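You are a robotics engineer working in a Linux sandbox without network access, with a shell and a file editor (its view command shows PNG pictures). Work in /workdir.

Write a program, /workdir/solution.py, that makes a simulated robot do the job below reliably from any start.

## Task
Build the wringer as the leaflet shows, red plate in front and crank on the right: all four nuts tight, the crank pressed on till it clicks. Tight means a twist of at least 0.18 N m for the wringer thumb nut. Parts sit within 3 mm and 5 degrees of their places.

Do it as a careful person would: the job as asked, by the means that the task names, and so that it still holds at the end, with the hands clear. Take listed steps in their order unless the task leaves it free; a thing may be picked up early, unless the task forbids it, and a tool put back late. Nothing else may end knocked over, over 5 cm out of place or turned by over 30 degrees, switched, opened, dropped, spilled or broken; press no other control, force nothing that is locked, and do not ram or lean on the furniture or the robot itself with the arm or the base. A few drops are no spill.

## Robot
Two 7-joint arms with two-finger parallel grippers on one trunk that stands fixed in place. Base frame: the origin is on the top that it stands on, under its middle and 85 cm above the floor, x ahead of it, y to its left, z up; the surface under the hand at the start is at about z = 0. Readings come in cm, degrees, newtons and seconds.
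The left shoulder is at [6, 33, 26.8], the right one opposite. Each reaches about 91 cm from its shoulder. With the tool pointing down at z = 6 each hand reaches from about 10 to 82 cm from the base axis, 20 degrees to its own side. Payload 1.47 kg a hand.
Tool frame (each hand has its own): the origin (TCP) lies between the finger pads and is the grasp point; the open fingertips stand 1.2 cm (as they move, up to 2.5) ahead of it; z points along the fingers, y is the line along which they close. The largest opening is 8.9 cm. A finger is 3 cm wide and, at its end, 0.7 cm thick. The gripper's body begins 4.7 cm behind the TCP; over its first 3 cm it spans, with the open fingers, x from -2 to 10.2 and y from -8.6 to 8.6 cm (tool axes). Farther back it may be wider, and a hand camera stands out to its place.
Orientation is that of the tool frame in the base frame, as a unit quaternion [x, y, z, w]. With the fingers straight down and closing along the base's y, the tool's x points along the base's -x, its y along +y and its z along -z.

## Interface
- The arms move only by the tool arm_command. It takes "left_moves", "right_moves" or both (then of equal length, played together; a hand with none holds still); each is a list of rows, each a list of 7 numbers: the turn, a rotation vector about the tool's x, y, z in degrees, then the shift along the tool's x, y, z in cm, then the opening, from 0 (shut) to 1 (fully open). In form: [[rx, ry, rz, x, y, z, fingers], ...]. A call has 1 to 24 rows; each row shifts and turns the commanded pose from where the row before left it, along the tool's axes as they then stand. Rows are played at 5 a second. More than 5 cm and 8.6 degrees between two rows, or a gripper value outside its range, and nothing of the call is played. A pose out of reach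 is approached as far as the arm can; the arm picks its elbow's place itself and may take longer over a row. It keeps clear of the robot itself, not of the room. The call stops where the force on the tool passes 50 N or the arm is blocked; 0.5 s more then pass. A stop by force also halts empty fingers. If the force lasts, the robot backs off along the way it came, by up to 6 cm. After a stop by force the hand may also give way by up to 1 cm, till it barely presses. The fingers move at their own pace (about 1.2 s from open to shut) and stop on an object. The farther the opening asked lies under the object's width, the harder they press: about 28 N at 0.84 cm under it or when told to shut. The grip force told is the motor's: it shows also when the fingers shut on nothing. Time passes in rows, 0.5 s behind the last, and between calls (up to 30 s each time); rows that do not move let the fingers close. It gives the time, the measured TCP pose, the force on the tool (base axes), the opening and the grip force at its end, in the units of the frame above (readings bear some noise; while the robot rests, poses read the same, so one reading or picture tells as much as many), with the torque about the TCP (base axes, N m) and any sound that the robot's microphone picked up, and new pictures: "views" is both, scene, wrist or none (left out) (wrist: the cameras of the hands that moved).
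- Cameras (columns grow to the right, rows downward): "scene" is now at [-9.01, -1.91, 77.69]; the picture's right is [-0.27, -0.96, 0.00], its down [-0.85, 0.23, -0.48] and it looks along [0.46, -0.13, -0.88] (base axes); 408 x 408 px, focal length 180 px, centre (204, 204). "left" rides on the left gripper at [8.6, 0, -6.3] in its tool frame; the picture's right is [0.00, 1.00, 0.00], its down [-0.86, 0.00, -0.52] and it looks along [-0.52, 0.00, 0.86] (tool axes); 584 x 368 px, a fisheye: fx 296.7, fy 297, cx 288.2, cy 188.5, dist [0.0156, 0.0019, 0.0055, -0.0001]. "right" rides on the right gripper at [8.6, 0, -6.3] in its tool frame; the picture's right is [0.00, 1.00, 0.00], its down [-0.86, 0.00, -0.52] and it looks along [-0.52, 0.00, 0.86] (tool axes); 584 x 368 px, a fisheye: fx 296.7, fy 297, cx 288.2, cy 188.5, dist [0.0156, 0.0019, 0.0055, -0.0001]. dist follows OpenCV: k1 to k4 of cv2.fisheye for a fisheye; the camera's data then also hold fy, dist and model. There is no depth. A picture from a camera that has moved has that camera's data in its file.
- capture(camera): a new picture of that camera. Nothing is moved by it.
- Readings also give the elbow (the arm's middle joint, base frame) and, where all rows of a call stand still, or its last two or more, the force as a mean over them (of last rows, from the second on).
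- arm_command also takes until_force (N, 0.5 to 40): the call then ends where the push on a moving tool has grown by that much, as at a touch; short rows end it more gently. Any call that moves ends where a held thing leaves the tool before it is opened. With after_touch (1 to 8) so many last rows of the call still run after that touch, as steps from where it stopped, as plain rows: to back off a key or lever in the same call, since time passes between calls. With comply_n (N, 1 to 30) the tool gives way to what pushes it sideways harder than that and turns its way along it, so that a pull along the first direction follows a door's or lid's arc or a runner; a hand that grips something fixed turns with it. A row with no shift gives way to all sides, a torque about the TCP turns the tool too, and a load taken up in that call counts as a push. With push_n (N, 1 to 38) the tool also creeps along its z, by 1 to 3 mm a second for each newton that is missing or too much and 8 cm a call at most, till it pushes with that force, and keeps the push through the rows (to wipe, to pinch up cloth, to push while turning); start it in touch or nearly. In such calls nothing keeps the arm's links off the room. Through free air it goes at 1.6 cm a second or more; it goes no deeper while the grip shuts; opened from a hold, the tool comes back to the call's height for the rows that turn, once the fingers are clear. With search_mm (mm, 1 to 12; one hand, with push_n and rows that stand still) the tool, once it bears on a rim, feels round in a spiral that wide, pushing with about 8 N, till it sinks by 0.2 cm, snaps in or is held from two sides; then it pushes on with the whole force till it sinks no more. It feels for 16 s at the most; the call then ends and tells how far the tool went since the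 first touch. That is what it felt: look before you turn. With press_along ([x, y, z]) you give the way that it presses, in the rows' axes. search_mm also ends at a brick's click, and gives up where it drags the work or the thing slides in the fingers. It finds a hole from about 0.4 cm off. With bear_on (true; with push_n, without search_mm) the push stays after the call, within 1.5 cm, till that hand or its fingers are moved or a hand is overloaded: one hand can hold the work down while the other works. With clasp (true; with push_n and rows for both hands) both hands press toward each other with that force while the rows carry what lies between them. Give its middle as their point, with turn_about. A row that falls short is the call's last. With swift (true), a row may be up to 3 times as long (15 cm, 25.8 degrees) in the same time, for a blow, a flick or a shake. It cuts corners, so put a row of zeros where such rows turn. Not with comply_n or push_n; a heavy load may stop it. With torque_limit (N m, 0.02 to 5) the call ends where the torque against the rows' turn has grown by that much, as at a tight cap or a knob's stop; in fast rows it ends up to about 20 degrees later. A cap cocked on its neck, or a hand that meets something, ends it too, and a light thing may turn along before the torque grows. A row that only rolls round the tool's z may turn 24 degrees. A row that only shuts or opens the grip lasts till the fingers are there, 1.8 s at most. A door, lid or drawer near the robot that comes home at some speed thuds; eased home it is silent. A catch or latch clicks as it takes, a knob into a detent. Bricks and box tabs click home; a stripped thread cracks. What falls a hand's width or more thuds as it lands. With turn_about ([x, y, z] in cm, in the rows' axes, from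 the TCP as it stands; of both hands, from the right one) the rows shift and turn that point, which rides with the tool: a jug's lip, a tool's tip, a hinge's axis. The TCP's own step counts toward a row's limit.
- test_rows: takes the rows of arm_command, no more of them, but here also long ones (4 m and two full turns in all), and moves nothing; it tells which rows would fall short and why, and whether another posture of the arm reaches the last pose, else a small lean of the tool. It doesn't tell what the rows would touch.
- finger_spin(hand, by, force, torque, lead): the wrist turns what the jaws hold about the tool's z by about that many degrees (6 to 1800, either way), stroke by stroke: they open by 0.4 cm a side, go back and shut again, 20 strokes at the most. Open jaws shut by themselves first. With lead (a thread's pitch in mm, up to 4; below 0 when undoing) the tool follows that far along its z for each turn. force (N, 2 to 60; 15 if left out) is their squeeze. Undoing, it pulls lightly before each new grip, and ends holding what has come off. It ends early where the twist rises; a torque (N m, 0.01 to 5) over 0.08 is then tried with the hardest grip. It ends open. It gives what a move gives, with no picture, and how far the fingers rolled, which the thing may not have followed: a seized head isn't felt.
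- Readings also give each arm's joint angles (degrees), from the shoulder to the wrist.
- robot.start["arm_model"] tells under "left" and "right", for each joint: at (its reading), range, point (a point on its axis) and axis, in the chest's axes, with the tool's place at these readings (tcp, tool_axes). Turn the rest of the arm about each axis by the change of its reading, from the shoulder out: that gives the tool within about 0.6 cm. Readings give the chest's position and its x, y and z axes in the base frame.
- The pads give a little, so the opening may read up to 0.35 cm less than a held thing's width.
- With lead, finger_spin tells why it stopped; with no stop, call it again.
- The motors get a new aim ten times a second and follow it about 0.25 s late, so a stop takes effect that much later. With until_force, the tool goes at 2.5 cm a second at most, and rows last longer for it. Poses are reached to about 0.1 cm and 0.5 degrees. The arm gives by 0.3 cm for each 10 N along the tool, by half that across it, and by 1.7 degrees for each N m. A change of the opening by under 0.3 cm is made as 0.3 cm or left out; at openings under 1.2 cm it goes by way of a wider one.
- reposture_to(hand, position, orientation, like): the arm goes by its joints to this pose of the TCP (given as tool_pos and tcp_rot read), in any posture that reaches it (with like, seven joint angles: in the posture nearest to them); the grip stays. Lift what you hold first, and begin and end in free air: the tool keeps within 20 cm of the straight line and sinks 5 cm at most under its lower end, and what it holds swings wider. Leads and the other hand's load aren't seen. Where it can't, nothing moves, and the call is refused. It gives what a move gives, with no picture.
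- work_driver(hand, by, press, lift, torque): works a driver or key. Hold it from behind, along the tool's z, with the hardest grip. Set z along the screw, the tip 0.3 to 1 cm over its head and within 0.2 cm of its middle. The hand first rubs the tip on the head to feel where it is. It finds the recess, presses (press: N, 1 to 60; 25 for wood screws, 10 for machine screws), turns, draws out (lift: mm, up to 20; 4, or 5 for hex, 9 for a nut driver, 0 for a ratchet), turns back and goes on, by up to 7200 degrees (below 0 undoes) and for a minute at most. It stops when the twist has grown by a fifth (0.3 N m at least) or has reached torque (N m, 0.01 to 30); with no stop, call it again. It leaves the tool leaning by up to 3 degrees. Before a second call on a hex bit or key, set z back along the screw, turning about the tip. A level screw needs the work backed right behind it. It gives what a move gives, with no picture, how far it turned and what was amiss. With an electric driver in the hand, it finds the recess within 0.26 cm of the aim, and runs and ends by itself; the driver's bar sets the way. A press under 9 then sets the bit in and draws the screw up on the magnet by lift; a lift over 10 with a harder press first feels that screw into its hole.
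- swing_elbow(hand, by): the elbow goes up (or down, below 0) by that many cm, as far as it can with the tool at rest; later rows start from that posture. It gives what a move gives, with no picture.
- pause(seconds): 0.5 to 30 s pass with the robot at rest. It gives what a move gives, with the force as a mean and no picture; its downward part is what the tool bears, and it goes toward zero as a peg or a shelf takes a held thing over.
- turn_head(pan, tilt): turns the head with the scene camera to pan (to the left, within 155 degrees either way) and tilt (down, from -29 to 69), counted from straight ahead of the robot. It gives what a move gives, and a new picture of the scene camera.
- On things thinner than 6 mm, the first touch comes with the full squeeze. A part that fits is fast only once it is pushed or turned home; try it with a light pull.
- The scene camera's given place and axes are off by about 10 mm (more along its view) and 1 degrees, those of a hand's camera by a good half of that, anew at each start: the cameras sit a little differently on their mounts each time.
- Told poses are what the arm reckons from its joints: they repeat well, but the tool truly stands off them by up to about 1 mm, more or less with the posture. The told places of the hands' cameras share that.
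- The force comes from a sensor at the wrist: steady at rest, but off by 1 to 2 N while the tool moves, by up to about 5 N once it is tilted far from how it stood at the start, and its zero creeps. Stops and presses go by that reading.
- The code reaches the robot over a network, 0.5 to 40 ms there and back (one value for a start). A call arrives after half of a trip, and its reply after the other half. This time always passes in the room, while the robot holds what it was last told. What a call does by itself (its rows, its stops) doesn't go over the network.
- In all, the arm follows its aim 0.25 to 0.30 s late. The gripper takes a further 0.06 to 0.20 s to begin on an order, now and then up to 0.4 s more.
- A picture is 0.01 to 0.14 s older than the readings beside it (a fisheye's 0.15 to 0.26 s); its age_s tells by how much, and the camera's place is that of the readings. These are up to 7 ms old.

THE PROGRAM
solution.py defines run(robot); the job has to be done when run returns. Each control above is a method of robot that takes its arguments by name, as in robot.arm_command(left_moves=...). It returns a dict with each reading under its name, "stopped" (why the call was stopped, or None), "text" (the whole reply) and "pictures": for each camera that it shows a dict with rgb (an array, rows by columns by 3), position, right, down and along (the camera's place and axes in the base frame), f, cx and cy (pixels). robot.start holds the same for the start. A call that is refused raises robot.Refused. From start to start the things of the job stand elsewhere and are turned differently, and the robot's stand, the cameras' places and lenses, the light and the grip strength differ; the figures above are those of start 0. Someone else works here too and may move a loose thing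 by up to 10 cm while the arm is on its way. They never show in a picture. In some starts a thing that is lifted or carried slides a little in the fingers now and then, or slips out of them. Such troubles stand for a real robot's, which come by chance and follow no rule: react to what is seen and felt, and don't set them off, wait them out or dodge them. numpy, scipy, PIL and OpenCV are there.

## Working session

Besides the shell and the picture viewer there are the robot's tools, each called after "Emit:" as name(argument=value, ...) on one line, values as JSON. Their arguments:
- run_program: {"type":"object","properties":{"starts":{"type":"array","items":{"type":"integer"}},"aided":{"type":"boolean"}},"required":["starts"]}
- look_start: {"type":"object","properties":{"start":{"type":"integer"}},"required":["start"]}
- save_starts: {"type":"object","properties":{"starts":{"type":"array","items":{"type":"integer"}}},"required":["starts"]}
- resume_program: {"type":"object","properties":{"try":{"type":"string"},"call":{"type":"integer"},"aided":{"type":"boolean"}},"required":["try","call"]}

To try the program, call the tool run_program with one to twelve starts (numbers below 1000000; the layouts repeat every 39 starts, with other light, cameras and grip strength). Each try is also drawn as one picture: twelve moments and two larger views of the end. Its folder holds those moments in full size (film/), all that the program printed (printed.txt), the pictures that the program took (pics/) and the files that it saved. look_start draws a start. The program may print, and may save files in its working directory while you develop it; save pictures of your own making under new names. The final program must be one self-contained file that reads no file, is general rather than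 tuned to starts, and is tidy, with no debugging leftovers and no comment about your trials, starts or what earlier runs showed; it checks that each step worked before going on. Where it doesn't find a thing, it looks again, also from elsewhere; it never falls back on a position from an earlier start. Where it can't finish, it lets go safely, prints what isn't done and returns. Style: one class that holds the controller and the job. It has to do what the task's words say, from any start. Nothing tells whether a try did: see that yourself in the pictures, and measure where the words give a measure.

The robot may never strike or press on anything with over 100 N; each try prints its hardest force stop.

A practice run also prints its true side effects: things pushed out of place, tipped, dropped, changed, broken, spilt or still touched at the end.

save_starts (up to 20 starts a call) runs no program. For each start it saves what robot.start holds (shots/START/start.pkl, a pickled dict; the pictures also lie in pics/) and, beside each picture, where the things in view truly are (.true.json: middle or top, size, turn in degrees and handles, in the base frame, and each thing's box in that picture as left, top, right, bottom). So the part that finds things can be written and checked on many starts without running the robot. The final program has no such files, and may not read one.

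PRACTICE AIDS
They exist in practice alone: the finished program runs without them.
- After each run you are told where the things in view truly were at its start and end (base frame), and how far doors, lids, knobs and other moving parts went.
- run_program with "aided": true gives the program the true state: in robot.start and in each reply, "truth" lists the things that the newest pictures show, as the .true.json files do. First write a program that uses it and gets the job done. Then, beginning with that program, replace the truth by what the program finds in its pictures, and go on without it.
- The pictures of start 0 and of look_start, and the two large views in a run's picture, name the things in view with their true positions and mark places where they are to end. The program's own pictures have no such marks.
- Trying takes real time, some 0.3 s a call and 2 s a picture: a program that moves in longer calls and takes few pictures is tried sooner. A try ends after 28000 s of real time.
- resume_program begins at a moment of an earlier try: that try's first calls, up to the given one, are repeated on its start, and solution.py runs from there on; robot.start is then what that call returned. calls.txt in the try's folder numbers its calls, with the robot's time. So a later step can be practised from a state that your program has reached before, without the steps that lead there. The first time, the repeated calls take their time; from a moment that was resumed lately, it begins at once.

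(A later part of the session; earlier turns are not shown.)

Emit:
run_program(starts=[1])

```text
start 1: the program ran to its end; ended at 170 s after 174 calls; force stops 0; side effects: none; picture: runs/005_start1/film.png
truly, at the start (base frame, cm): wringer bed middle [32.1, -12.6, 7.8], turned -90.0 degrees; bearing block middle [49.0, 25.7, 2.4], turned 0.0 degrees; blue spring middle [31.5, 23.0, 1.5], turned -90.0 degrees; bearing block middle [43.5, 25.7, 2.4], turned 0.0 degrees; blue spring middle [31.5, 28.2, 1.5], turned -90.0 degrees; pressure plate middle [37.7, 25.7, 0.9], turned 0.0 degrees; black roller middle [36.5, 7.5, 2.5], turned -90.0 degrees; bearing block middle [49.0, -57.7, 2.4], turned 0.0 degrees; blue spring middle [31.5, -55.0, 1.5], turned -90.0 degrees; bearing block middle [43.5, -57.7, 2.4], turned 0.0 degrees; blue spring middle [31.5, -60.2, 1.5], turned -90.0 degrees; pressure plate middle [37.7, -57.7, 0.9], turned 0.0 degrees; cream roller middle [37.2, -39.5, 2.5], turned -90.0 degrees; white drip pan middle [43.0, -47.7, 1.0], turned 0.0 degrees; wringer bridge middle [36.5, 15.7, 1.6], turned 0.0 degrees; wringer thumb nut middle [25.0, 22.7, 1.1], turned -90.0 degrees
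truly, at the end (base frame, cm): wringer bed middle [32.1, -12.6, 7.8], turned -90.0 degrees; bearing block middle [49.0, 25.7, 2.4], turned 0.0 degrees; blue spring middle [31.5, 23.0, 1.5], turned -90.0 degrees; bearing block middle [43.5, 25.7, 2.4], turned 0.0 degrees; blue spring middle [31.5, 28.2, 1.5], turned -90.0 degrees; pressure plate middle [37.7, 25.7, 0.9], turned 0.0 degrees; black roller middle [36.5, 7.5, 2.5], turned -90.0 degrees; bearing block middle [49.0, -57.7, 2.4], turned 0.0 degrees; blue spring middle [31.5, -55.0, 1.5], turned -90.0 degrees; bearing block middle [43.5, -57.7, 2.4], turned 0.0 degrees; blue spring middle [31.5, -60.2, 1.5], turned -90.0 degrees; pressure plate middle [37.7, -57.7, 0.9], turned 0.0 degrees; cream roller middle [37.2, -39.5, 2.5], turned -90.0 degrees; white drip pan middle [43.0, -47.7, 1.0], turned 0.0 degrees; wringer bridge middle [36.5, 15.7, 1.6], turned 0.0 degrees; wringer thumb nut middle [25.0, 22.7, 1.1], turned -90.0 degrees
right err [1.55 0.02 0.82] [-0.02  5.3   0.11] [-27.9, -115.7, 50.1, 157.2, 63.7, 114.0, 175.2] 124.7
right err [-11.48  28.36  -9.34] [ 10.2   -9.84 -78.32] [-25.6, -102.3, 46.3, 160.6, 55.1, 102.7, 159.7] 126.7
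1 8.88 0.0
0.8 7.08 0.0
0.6 5.28 0.2
0.4 3.6 0.1
0.2 1.81 0.0
0 0.0 22.3
left err [ 1.29 -0.68  0.02] [  0.56  -0.16 -11.79] [154.2, 99.7, -122.6, 175.0, 68.7, 85.2, 147.3] 166.6
left err [ 1.31 -0.7   8.25] [  0.58  -0.04 -11.91] [154.1, 99.6, -122.7, 174.9, 68.6, 85.1, 147.2] 167.4
left err [ -4.07   2.26 -10.57] [ 10.85 -12.24 -71.08] [139.6, 94.1, -127.8, 161.1, 59.7, 90.9, 174.1] 170.0
```

```bash
cd /workdir; ls runs/005_start1; cat > sv.py <<'E'
import sys,pickle,numpy as np
from PIL import Image,ImageDraw
# sv.py pkl out scale cols idx[:x0,y0,x1,y1]...   (crop in rotated picture)
L=pickle.load(open(sys.argv[1],'rb')); out,sc,cols=sys.argv[2],float(sys.argv[3]),int(sys.argv[4])
ims=[]
for a in sys.argv[5:]:
    i,*c=a.split(':'); im=Image.fromarray(L[int(i)]['pic']['rgb']).rotate(180)
    if c: im=im.crop(tuple(map(int,c[0].split(','))))
    im=im.resize((int(im.width*sc),int(im.height*sc)),Image.BICUBIC); ImageDraw.Draw(im).text((3,3),i,fill=(255,255,0)); ims.append(im)
w=max(i.width for i in ims);h=max(i.height for i in ims)
o=Image.new('RGB',(w*cols,h*((len(ims)+cols-1)//cols)))
for k,i in enumerate(ims): o.paste(i,(w*(k%cols),h*(k//cols)))
o.save(out)
E
C=142,100,442,368; python3 sv.py runs/005_start1/views.pkl v/a.png 2 3 22:$C 23:$C 24:$C 25:$C 26:$C 27:$C 28:$C 29:$C 30:$C; python3 -c "
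import pickle,numpy as np
for i,v in enumerate(pickle.load(open('runs/005_start1/views.pkl','rb'))): 
  if i<22 or i>42: print(i,v['h'],v['j'])"
```

```text
calls.txt
film
film.png
pics
printed.txt
solution.py
views.pkl
0 left [25.9, 3.0, -10.3, 114.1, 7.0, 87.1, -166.6]
1 left [28.3, -34.9, -1.5, 150.0, -1.1, 64.9, -152.2]
2 left [20.5, -21.1, -2.5, 141.8, 9.0, 64.3, -121.0]
3 left [15.6, -21.9, 13.9, 136.9, 5.5, 64.4, -64.0]
4 left [15.0, -25.0, -14.2, 155.7, 25.2, 50.5, -104.3]
5 left [5.9, -17.8, 18.2, 139.4, 6.3, 57.7, -25.3]
6 left [-5.0, -17.4, 22.5, 132.4, 7.3, 63.7, 13.3]
7 left [7.1, -46.0, 28.2, 169.6, 16.9, 36.2, 18.5]
8 left [-6.9, 5.7, 23.2, 114.2, 2.1, 74.8, 15.6]
9 left [-9.1, -23.0, 22.7, 139.9, 10.1, 61.8, 52.2]
10 left [-17.4, -32.8, 28.7, 145.2, 16.6, 65.5, 90.4]
11 right [-54.0, 5.9, 34.9, 111.6, -11.1, 87.5, 164.5]
12 right [-56.3, -32.4, 21.0, 146.6, 12.2, 64.7, 136.2]
13 right [-49.7, -20.1, 23.7, 139.9, -1.4, 61.8, 108.1]
14 right [-44.4, -16.9, 7.8, 133.1, 2.3, 63.5, 52.1]
15 right [-43.6, -29.2, 35.0, 156.7, -11.6, 43.5, 86.9]
16 right [-34.2, -13.1, 3.9, 135.9, 0.9, 57.3, 13.9]
17 right [-26.9, -12.6, 2.1, 129.4, 0.2, 63.1, -25.1]
18 right [-27.0, -35.9, -11.0, 165.7, 9.8, 34.3, -44.0]
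19 right [-24.6, 7.3, 4.7, 111.6, -5.8, 75.0, -17.6]
20 right [-22.5, -18.3, 0.7, 137.5, 0.3, 61.0, -66.9]
21 right [-17.4, -26.0, -3.9, 143.8, -2.0, 62.2, -109.8]
43 left [-10.1, -26.0, 27.5, 153.3, 34.1, 51.3, 83.1]
44 left [-11.4, 9.8, 32.6, 136.2, 17.9, 31.3, 95.8]
45 left [-9.6, 21.8, 36.7, 116.6, -7.0, 59.6, 31.0]
46 left [154.1, 99.6, -122.7, 174.9, 68.6, 85.1, 147.2]
```

View /workdir/v/a.png

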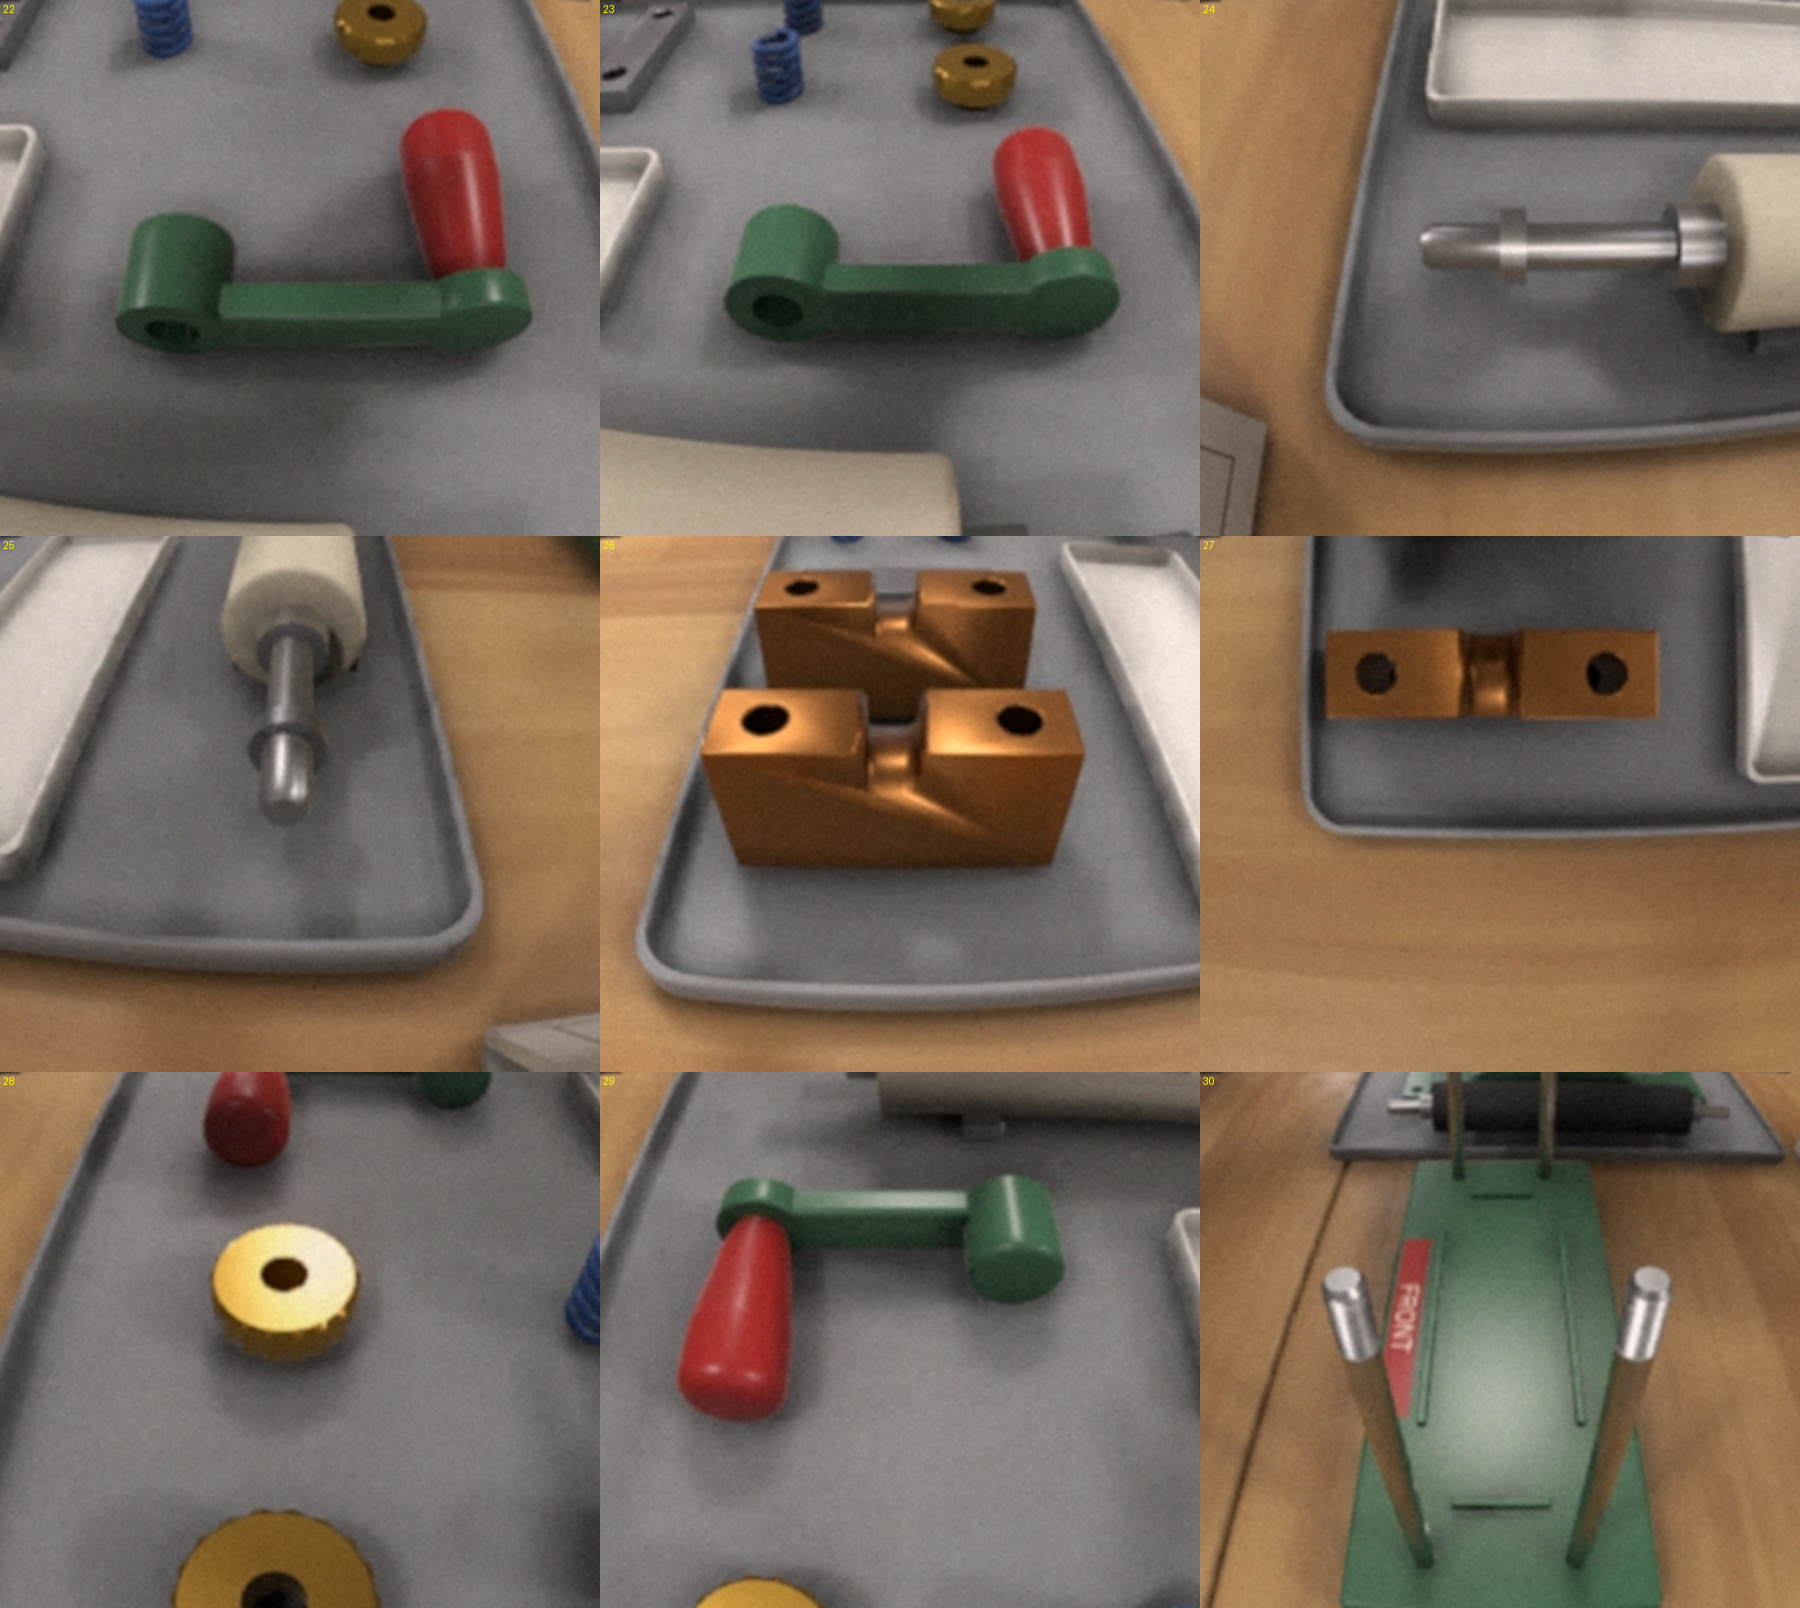

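```bash
cd /workdir; python3 - <<'E'
import pickle,numpy as np
from PIL import Image
L=pickle.load(open('runs/005_start1/views.pkl','rb'))
o=Image.new('RGB',(1600,1200))
def put(i,c,k,g=1):
    a=L[i]['pic']['rgb'][::-1,::-1].astype(float); a=np.clip(a*g,0,255).astype('uint8')
    im=Image.fromarray(a).crop((c[0]-40,c[1]-30,c[0]+40,c[1]+30)).resize((800,600),Image.BICUBIC); o.paste(im,(800*(k%2),600*(k//2)))
put(23,(232,252),0,3); put(22,(230,262),1,3); put(24,(280,222),2,1.3); put(25,(286,218),3,1.3)
o.save('v/a.png')
E
python3 sv.py runs/005_start1/views.pkl v/b.png 1.05 3 37 39 40 41 42 32 43 44 45
```

```text
(no output)
```

View /workdir/v/a.png

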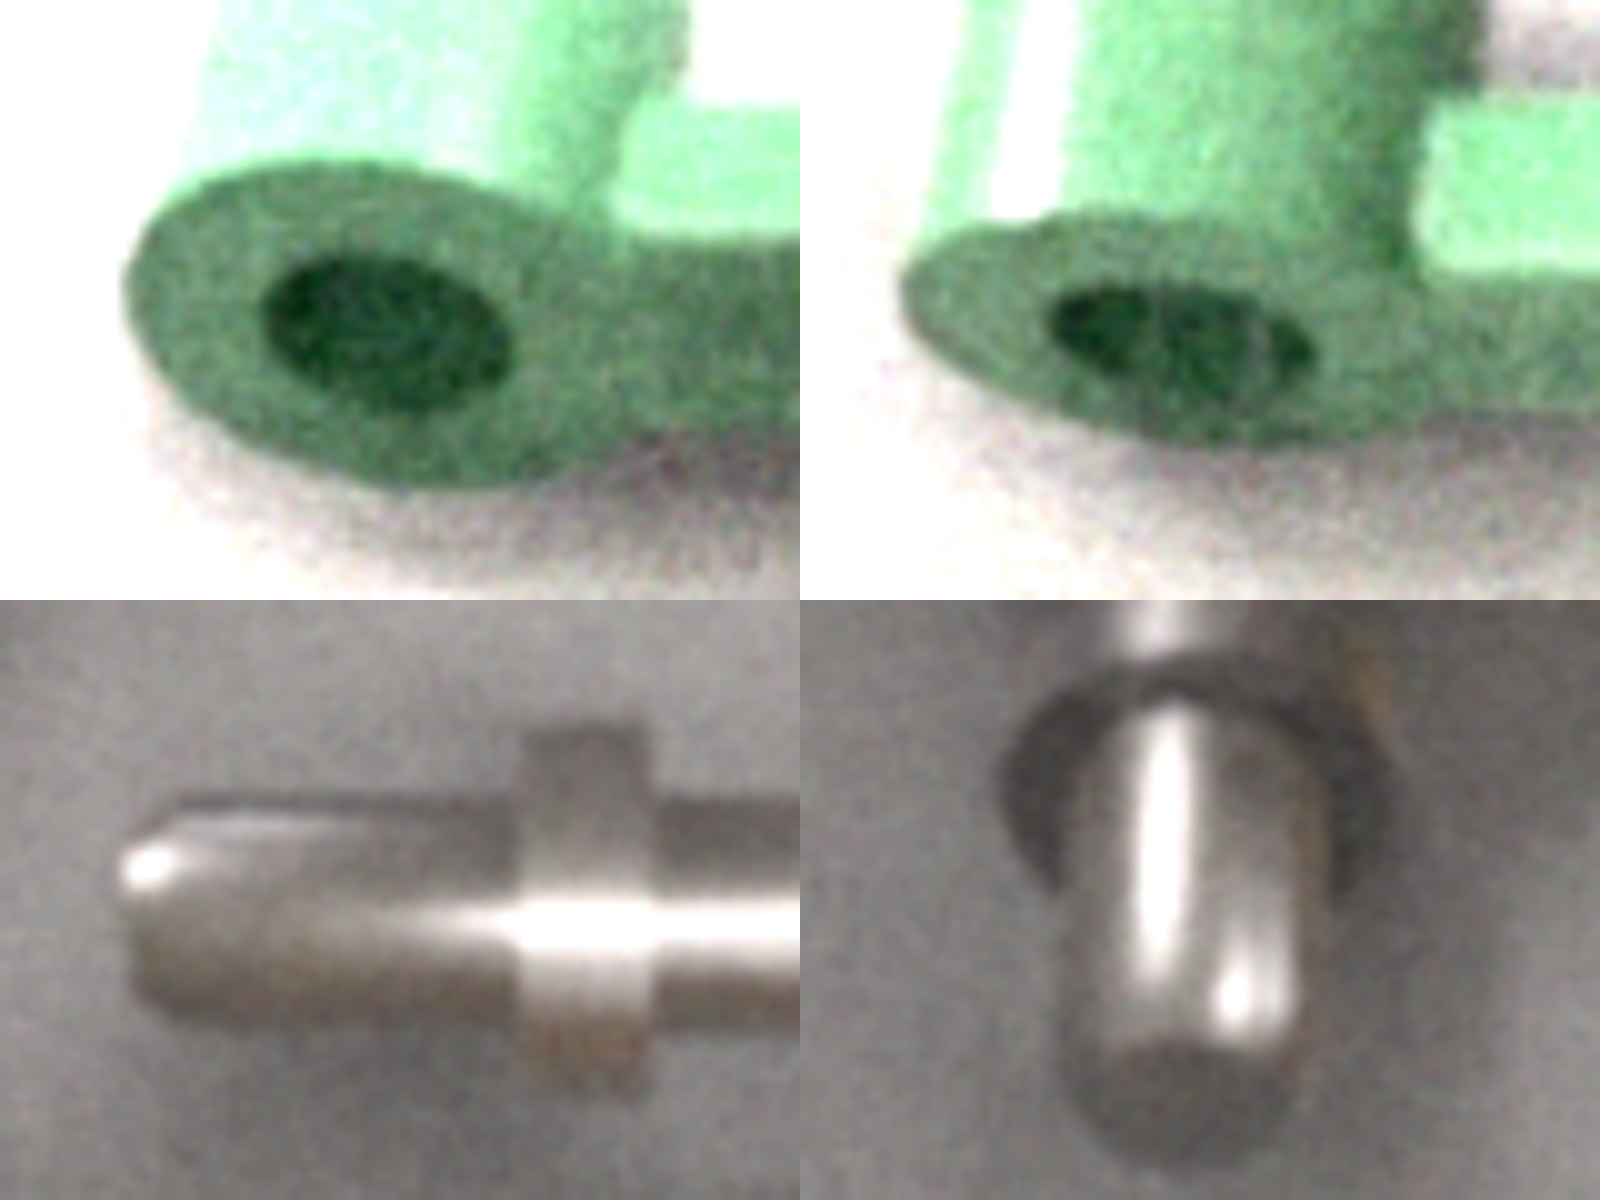

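View /workdir/v/b.png

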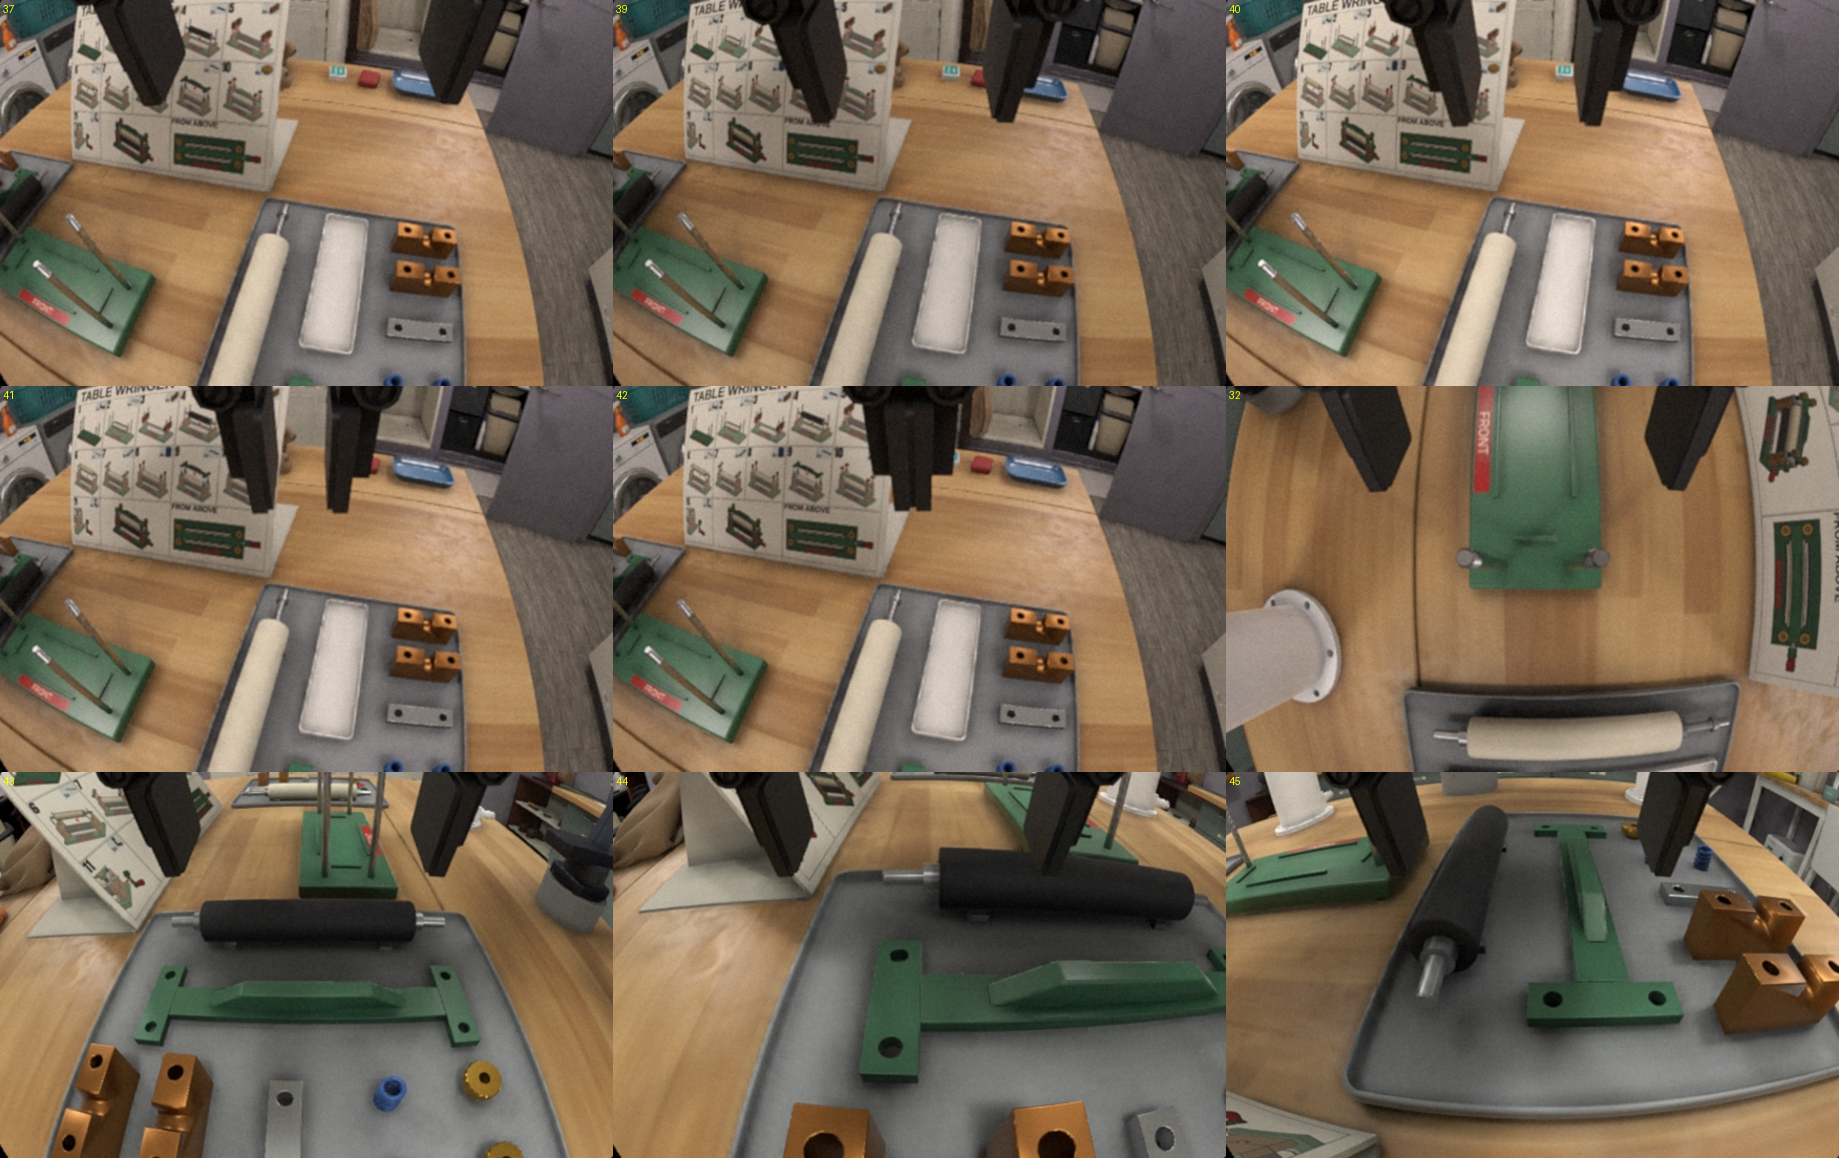

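```bash
cd /workdir; python3 - <<'E'
import pickle,numpy as np
from scipy.spatial.transform import Rotation as Rot
from PIL import Image
np.set_printoptions(precision=3,suppress=True,linewidth=200)
o=Image.new('RGB',(5*380,8*240))
for s in range(40):
    d=pickle.load(open(f'shots/{s}/start.pkl','rb'))
    h='left';c=d['pictures'][h];R=Rot.from_quat(d[h+'_tcp_rot']).as_matrix()
    if s<12:
      for h in ('left','right'):
        c=d['pictures'][h];R=Rot.from_quat(d[h+'_tcp_rot']).as_matrix()
        print(s,h,R.T@(c['position']-d[h+'_tool_pos']),R.T@c['along'],R.T@c['right'],c['f'],c['fy'],c['cx'],c['cy'],c['dist'],c['rgb'].shape)
    o.paste(Image.fromarray(d['pictures']['left']['rgb'][::-1,::-1]).resize((380,240)),(380*(s%5),240*(s//5)))
o.save('v/a.png')
E
```

```text
0 left [ 8.488  0.054 -6.237] [-0.517  0.001  0.856] [ 0.001  1.    -0.   ] 296.7 297.0 288.2 188.5 [ 0.016  0.002  0.005 -0.   ] (368, 584, 3)
0 right [ 8.6    0.022 -6.26 ] [-0.518 -0.     0.856] [-0.001  1.    -0.   ] 296.7 297.0 288.2 188.5 [ 0.016  0.002  0.005 -0.   ] (368, 584, 3)
1 left [ 8.53 -0.04 -6.26] [-0.517  0.001  0.856] [-0.     1.    -0.001] 296.7 297.0 288.2 188.5 [ 0.016  0.002  0.005 -0.   ] (368, 584, 3)
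1 right [ 8.59 -0.02 -6.3 ] [-0.517  0.001  0.856] [ 0.001  1.    -0.001] 296.7 297.0 288.2 188.5 [ 0.016  0.002  0.005 -0.   ] (368, 584, 3)
2 left [ 8.668  0.058 -6.248] [-0.517  0.001  0.856] [ 0.     1.    -0.001] 296.7 297.0 288.2 188.5 [ 0.016  0.002  0.005 -0.   ] (368, 584, 3)
2 right [ 8.66  0.04 -6.26] [-0.517 -0.001  0.856] [-0.001  1.     0.   ] 296.7 297.0 288.2 188.5 [ 0.016  0.002  0.005 -0.   ] (368, 584, 3)
3 left [ 8.7   0.07 -6.24] [-0.518  0.     0.856] [0. 1. 0.] 296.7 297.0 288.2 188.5 [ 0.016  0.002  0.005 -0.   ] (368, 584, 3)
3 right [ 8.657  0.03  -6.277] [-0.517  0.001  0.856] [0.001 1.    0.   ] 296.7 297.0 288.2 188.5 [ 0.016  0.002  0.005 -0.   ] (368, 584, 3)
4 left [ 8.698  0.035 -6.217] [-0.518  0.002  0.855] [ 0.001  1.    -0.001] 296.7 297.0 288.2 188.5 [ 0.016  0.002  0.005 -0.   ] (368, 584, 3)
4 right [ 8.66  -0.003 -6.25 ] [-0.518  0.001  0.855] [ 0.     1.    -0.001] 296.7 297.0 288.2 188.5 [ 0.016  0.002  0.005 -0.   ] (368, 584, 3)
5 left [ 8.57 -0.1  -6.25] [-0.515 -0.     0.857] [-0.  1.  0.] 296.7 297.0 288.2 188.5 [ 0.016  0.002  0.005 -0.   ] (368, 584, 3)
5 right [ 8.61 -0.01 -6.28] [-0.515  0.001  0.857] [ 0.     1.    -0.001] 296.7 297.0 288.2 188.5 [ 0.016  0.002  0.005 -0.   ] (368, 584, 3)
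6 left [ 8.49 -0.02 -6.24] [-0.518 -0.     0.855] [0. 1. 0.] 296.7 297.0 288.2 188.5 [ 0.016  0.002  0.005 -0.   ] (368, 584, 3)
6 right [ 8.603 -0.01  -6.243] [-0.519  0.001  0.855] [ 0.001  1.    -0.001] 296.7 297.0 288.2 188.5 [ 0.016  0.002  0.005 -0.   ] (368, 584, 3)
7 left [ 8.73  0.09 -6.25] [-0.518  0.001  0.855] [-0.001  1.    -0.002] 296.7 297.0 288.2 188.5 [ 0.016  0.002  0.005 -0.   ] (368, 584, 3)
7 right [ 8.64 -0.01 -6.28] [-0.517  0.     0.856] [-0.001  1.    -0.001] 296.7 297.0 288.2 188.5 [ 0.016  0.002  0.005 -0.   ] (368, 584, 3)
8 left [ 8.55  0.11 -6.25] [-0.518 -0.     0.855] [0.001 1.    0.001] 296.7 297.0 288.2 188.5 [ 0.016  0.002  0.005 -0.   ] (368, 584, 3)
8 right [ 8.628  0.    -6.257] [-0.517  0.001  0.856] [ 0.002  1.    -0.001] 296.7 297.0 288.2 188.5 [ 0.016  0.002  0.005 -0.   ] (368, 584, 3)
9 left [ 8.55  0.06 -6.25] [-0.518  0.     0.856] [0.002 1.    0.001] 296.7 297.0 288.2 188.5 [ 0.016  0.002  0.005 -0.   ] (368, 584, 3)
9 right [ 8.62  0.02 -6.28] [-0.517  0.     0.856] [0.001 1.    0.   ] 296.7 297.0 288.2 188.5 [ 0.016  0.002  0.005 -0.   ] (368, 584, 3)
10 left [ 8.7    0.015 -6.26 ] [-0.517 -0.002  0.856] [-0.001  1.     0.002] 296.7 297.0 288.2 188.5 [ 0.016  0.002  0.005 -0.   ] (368, 584, 3)
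10 right [ 8.61 -0.02 -6.27] [-0.517 -0.001  0.856] [-0.     1.     0.001] 296.7 297.0 288.2 188.5 [ 0.016  0.002  0.005 -0.   ] (368, 584, 3)
11 left [ 8.468  0.023 -6.257] [-0.516 -0.     0.857] [-0.001  1.    -0.   ] 296.7 297.0 288.2 188.5 [ 0.016  0.002  0.005 -0.   ] (368, 584, 3)
11 right [ 8.59  0.01 -6.27] [-0.517 -0.001  0.856] [-0.001  1.     0.   ] 296.7 297.0 288.2 188.5 [ 0.016  0.002  0.005 -0.   ] (368, 584, 3)
```

View /workdir/v/a.png

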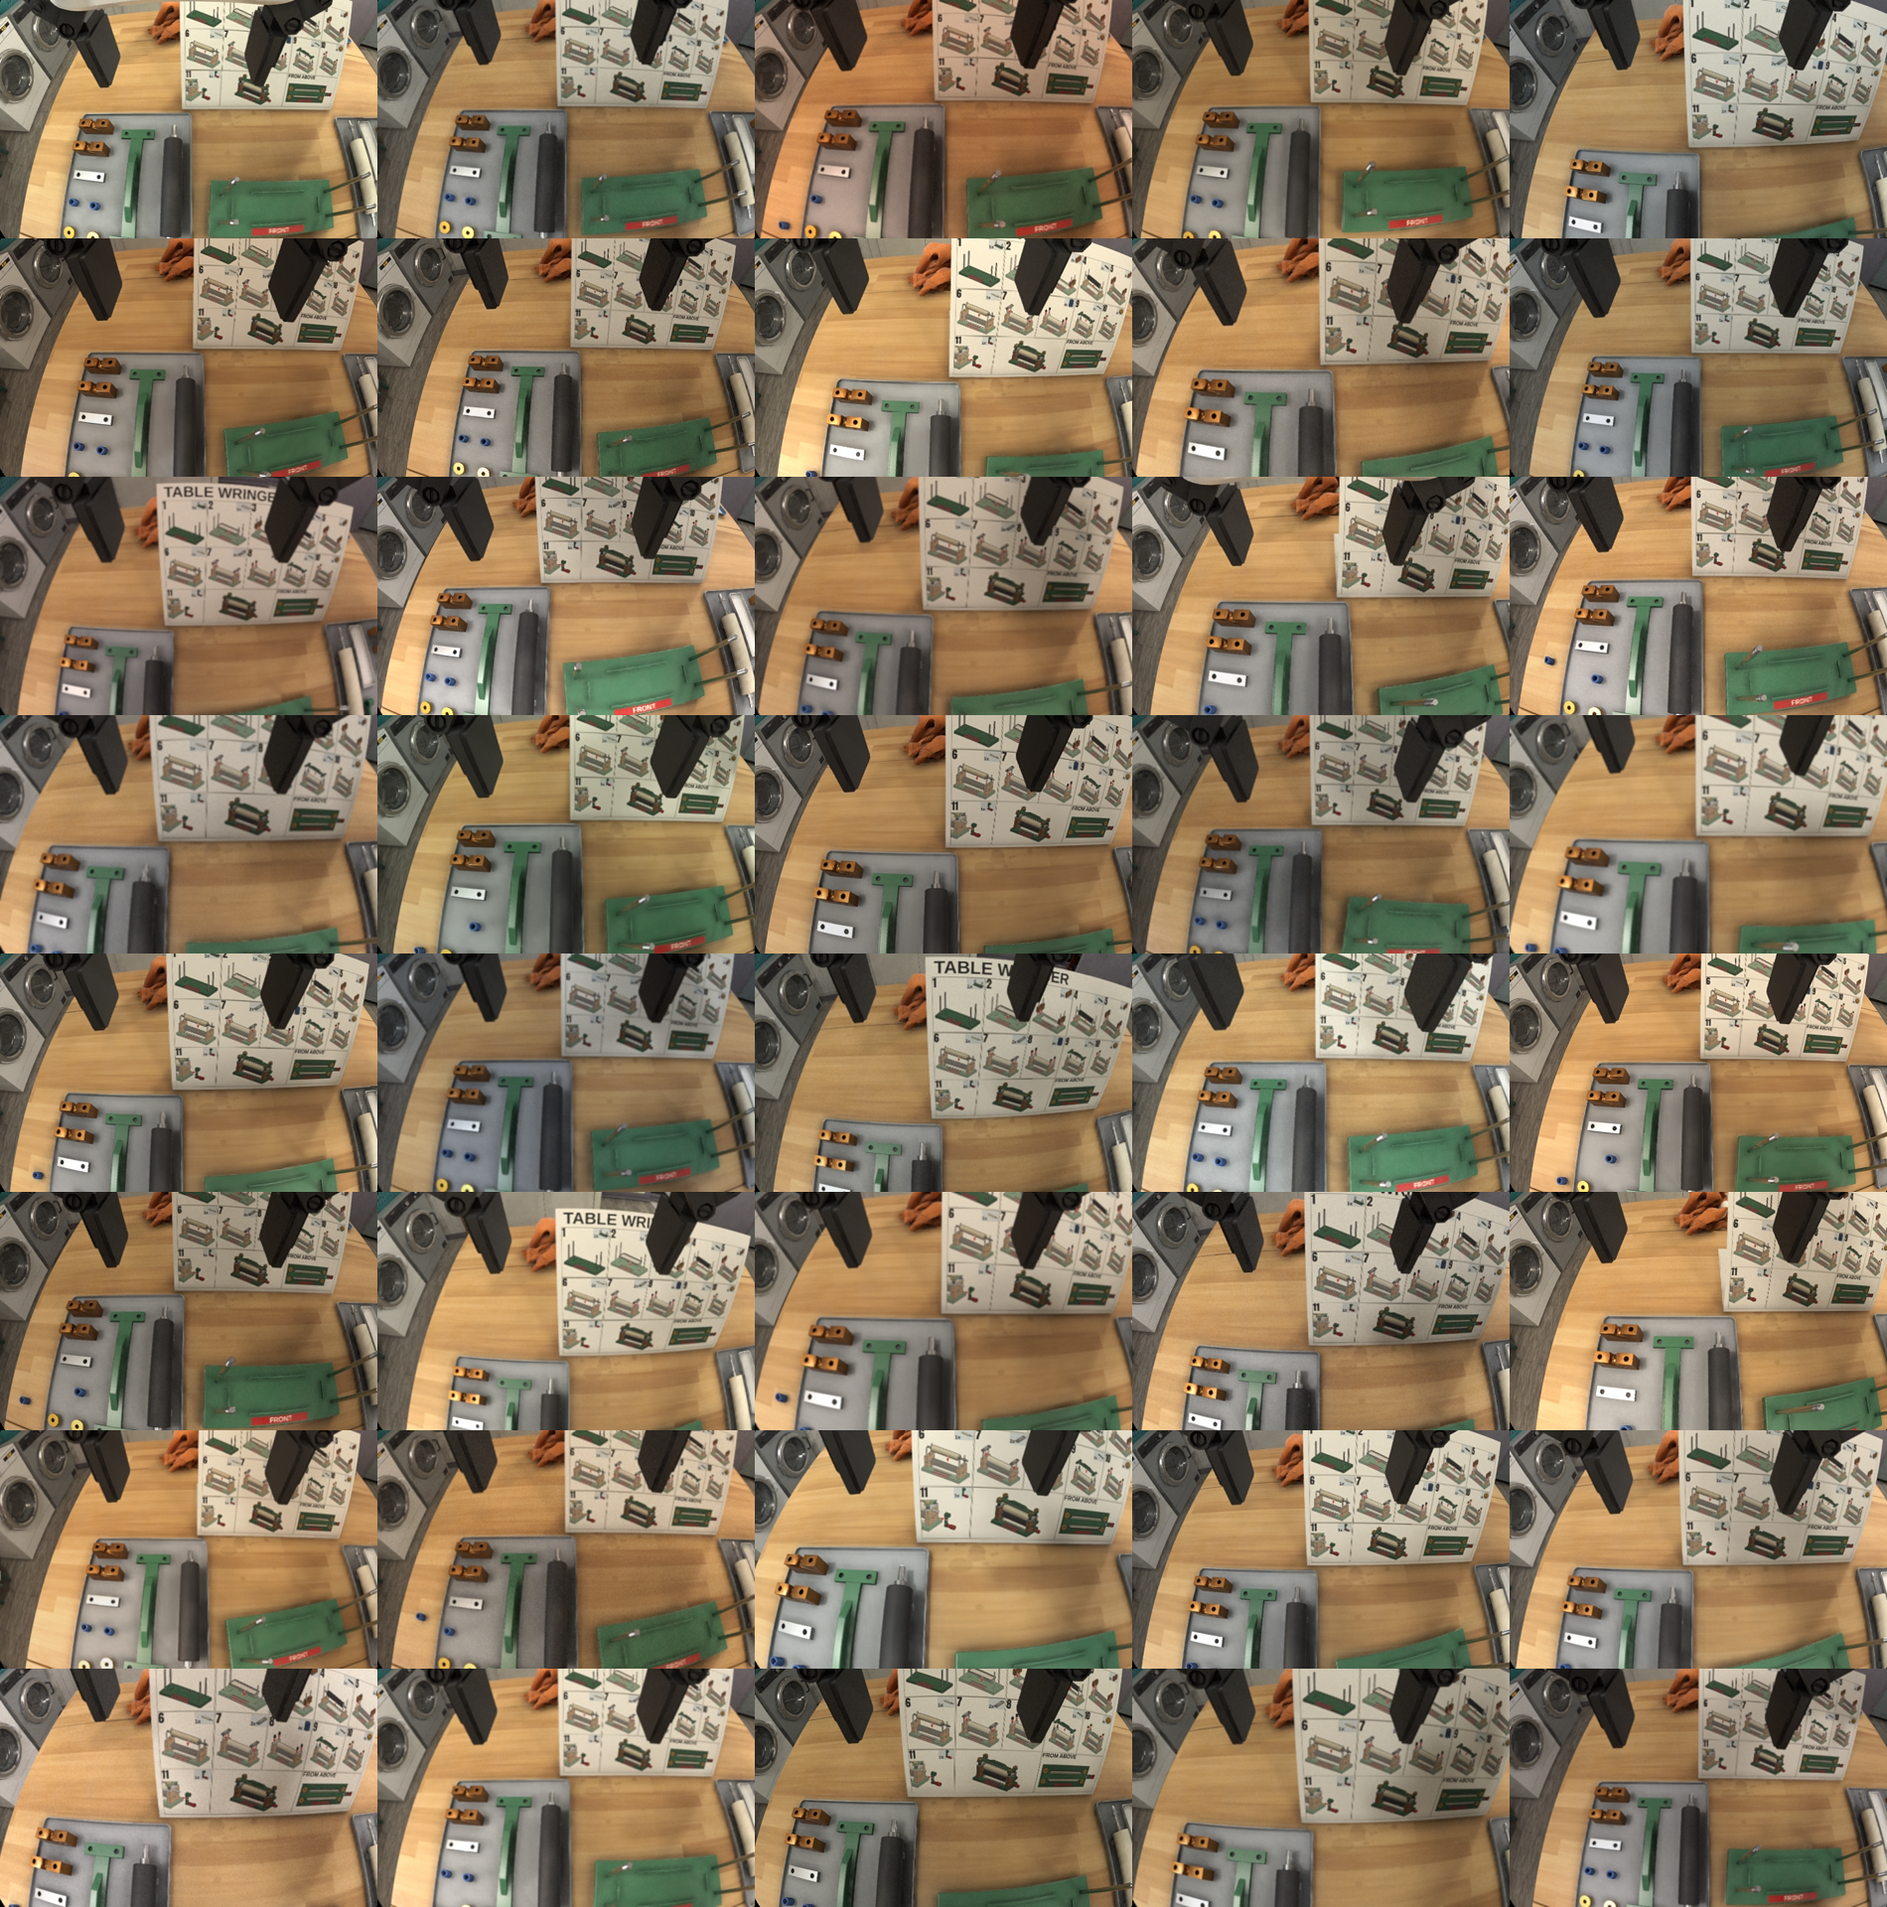

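```bash
cd /workdir; python3 - <<'E'
import json,pickle,numpy as np
np.set_printoptions(precision=3,suppress=True,linewidth=200)
for s in range(39):
    th={}
    for c in ['scene','left','right']:
        for t in json.load(open(f'shots/{s}/pics/000_{c}.true.json'))['things']:
            th[(t['name'],tuple(t['centre']))]=t
    T=list(th.values())
    br=[t for t in T if t['name']=='black roller'][0]; cr=[t for t in T if t['name']=='cream roller'][0]
    out=[]
    for t in T:
        if t['name'] in('bearing block','blue spring','pressure plate','wringer thumb nut','wringer bridge','white drip pan'):
            ref=br if t['centre'][1]>-13 else cr
            a=np.radians(ref['yaw']+90); d=np.array(t['centre'][:2])-ref['centre'][:2]
            d=np.array([[np.cos(a),np.sin(a)],[-np.sin(a),np.cos(a)]])@d
            nom=[(12.5,18.2),(7,18.2),(1.2,18.2),(-5,15.5),(-5,20.7),(-11.5,15.2),(0,8.2),(11.8,-18.2),(6.3,-18.2),(.5,-18.2),(-5.7,-15.5),(-5.7,-20.7),(5.8,-8.2)]
            if min(np.hypot(*(d-n)) for n in nom)>.4: out.append((t['name'],t['centre'],t['yaw'],t['tilt']))
    if out: print(s,out)
L=pickle.load(open('runs/005_start1/views.pkl','rb'))
for v in L[:46:2]:
    c=v['pic'];print(v['h'],v['R'].T@(c['position']-v['p']),v['R'].T@c['along'])
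E
```

```text
2 [('blue spring', [24.4, 41.3, 1.1], 85.0, 0)]
4 [('wringer thumb nut', [23.1, 23.1, 1.1], 92.0, 0)]
7 [('blue spring', [31.4, 28.7, 1.1], 166.0, 0)]
9 [('wringer thumb nut', [23.5, 23.2, 1.1], -30.0, 0)]
10 [('blue spring', [23.9, 35.3, 1.1], -148.0, 0)]
13 [('blue spring', [26.0, 41.4, 1.1], 29.0, 0)]
14 [('blue spring', [33.3, 41.1, 1.1], 56.0, 0)]
15 [('wringer thumb nut', [23.3, 23.1, 1.1], 78.0, 0)]
16 [('blue spring', [24.3, 35.5, 1.1], 104.0, 0)]
19 [('blue spring', [30.2, 36.0, 1.1], -17.0, 0)]
20 [('blue spring', [33.5, 34.7, 1.1], -82.0, 0), ('wringer thumb nut', [23.4, 23.2, 1.1], 104.0, 0)]
24 [('blue spring', [25.1, 34.2, 1.1], -72.0, 0), ('wringer thumb nut', [23.7, 23.3, 1.1], 15.0, 0)]
25 [('blue spring', [27.1, 42.7, 1.1], -171.0, 0)]
27 [('blue spring', [36.1, 35.4, 1.1], 133.0, 0)]
29 [('blue spring', [24.8, 40.3, 1.1], 0.0, 0)]
31 [('blue spring', [33.4, 36.6, 1.1], -35.0, 0)]
35 [('blue spring', [32.9, 35.2, 1.1], -127.0, 0)]
left [ 8.502 -0.084 -6.301] [-0.518  0.002  0.856]
left [ 8.58  -0.103 -6.244] [-0.518  0.001  0.855]
left [ 8.632 -0.07  -6.222] [-0.519 -0.     0.855]
left [ 8.703  0.053 -6.253] [-0.517  0.     0.856]
left [ 8.702  0.05  -6.295] [-0.516 -0.     0.856]
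left [ 8.557  0.121 -6.236] [-0.518 -0.002  0.855]
right [ 8.593 -0.003 -6.233] [-0.517  0.002  0.856]
right [ 8.637 -0.011 -6.263] [-0.518 -0.001  0.855]
right [ 8.667 -0.032 -6.233] [-0.518 -0.001  0.855]
right [ 8.653  0.004 -6.258] [-0.518 -0.001  0.855]
right [ 8.653  0.045 -6.263] [-0.517  0.     0.856]
right [ 8.63   0.026 -6.24 ] [-0.517  0.     0.856]
right [ 8.666  0.029 -6.243] [-0.518  0.     0.856]
right [ 8.637  0.013 -6.279] [-0.517 -0.001  0.856]
right [ 8.665 -0.023 -6.252] [-0.518  0.001  0.855]
right [ 8.619 -0.013 -6.267] [-0.518  0.001  0.855]
right [ 8.592 -0.05  -6.234] [-0.518  0.001  0.856]
right [ 8.584 -0.028 -6.304] [-0.517  0.     0.856]
right [ 8.647  0.008 -6.271] [-0.518  0.001  0.855]
right [ 8.607 -0.002 -6.274] [-0.517 -0.     0.856]
right [ 8.62  -0.01  -6.267] [-0.517 -0.     0.856]
right [ 8.588 -0.006 -6.269] [-0.517 -0.     0.856]
left [ 8.568  0.079 -6.221] [-0.518  0.001  0.856]
```

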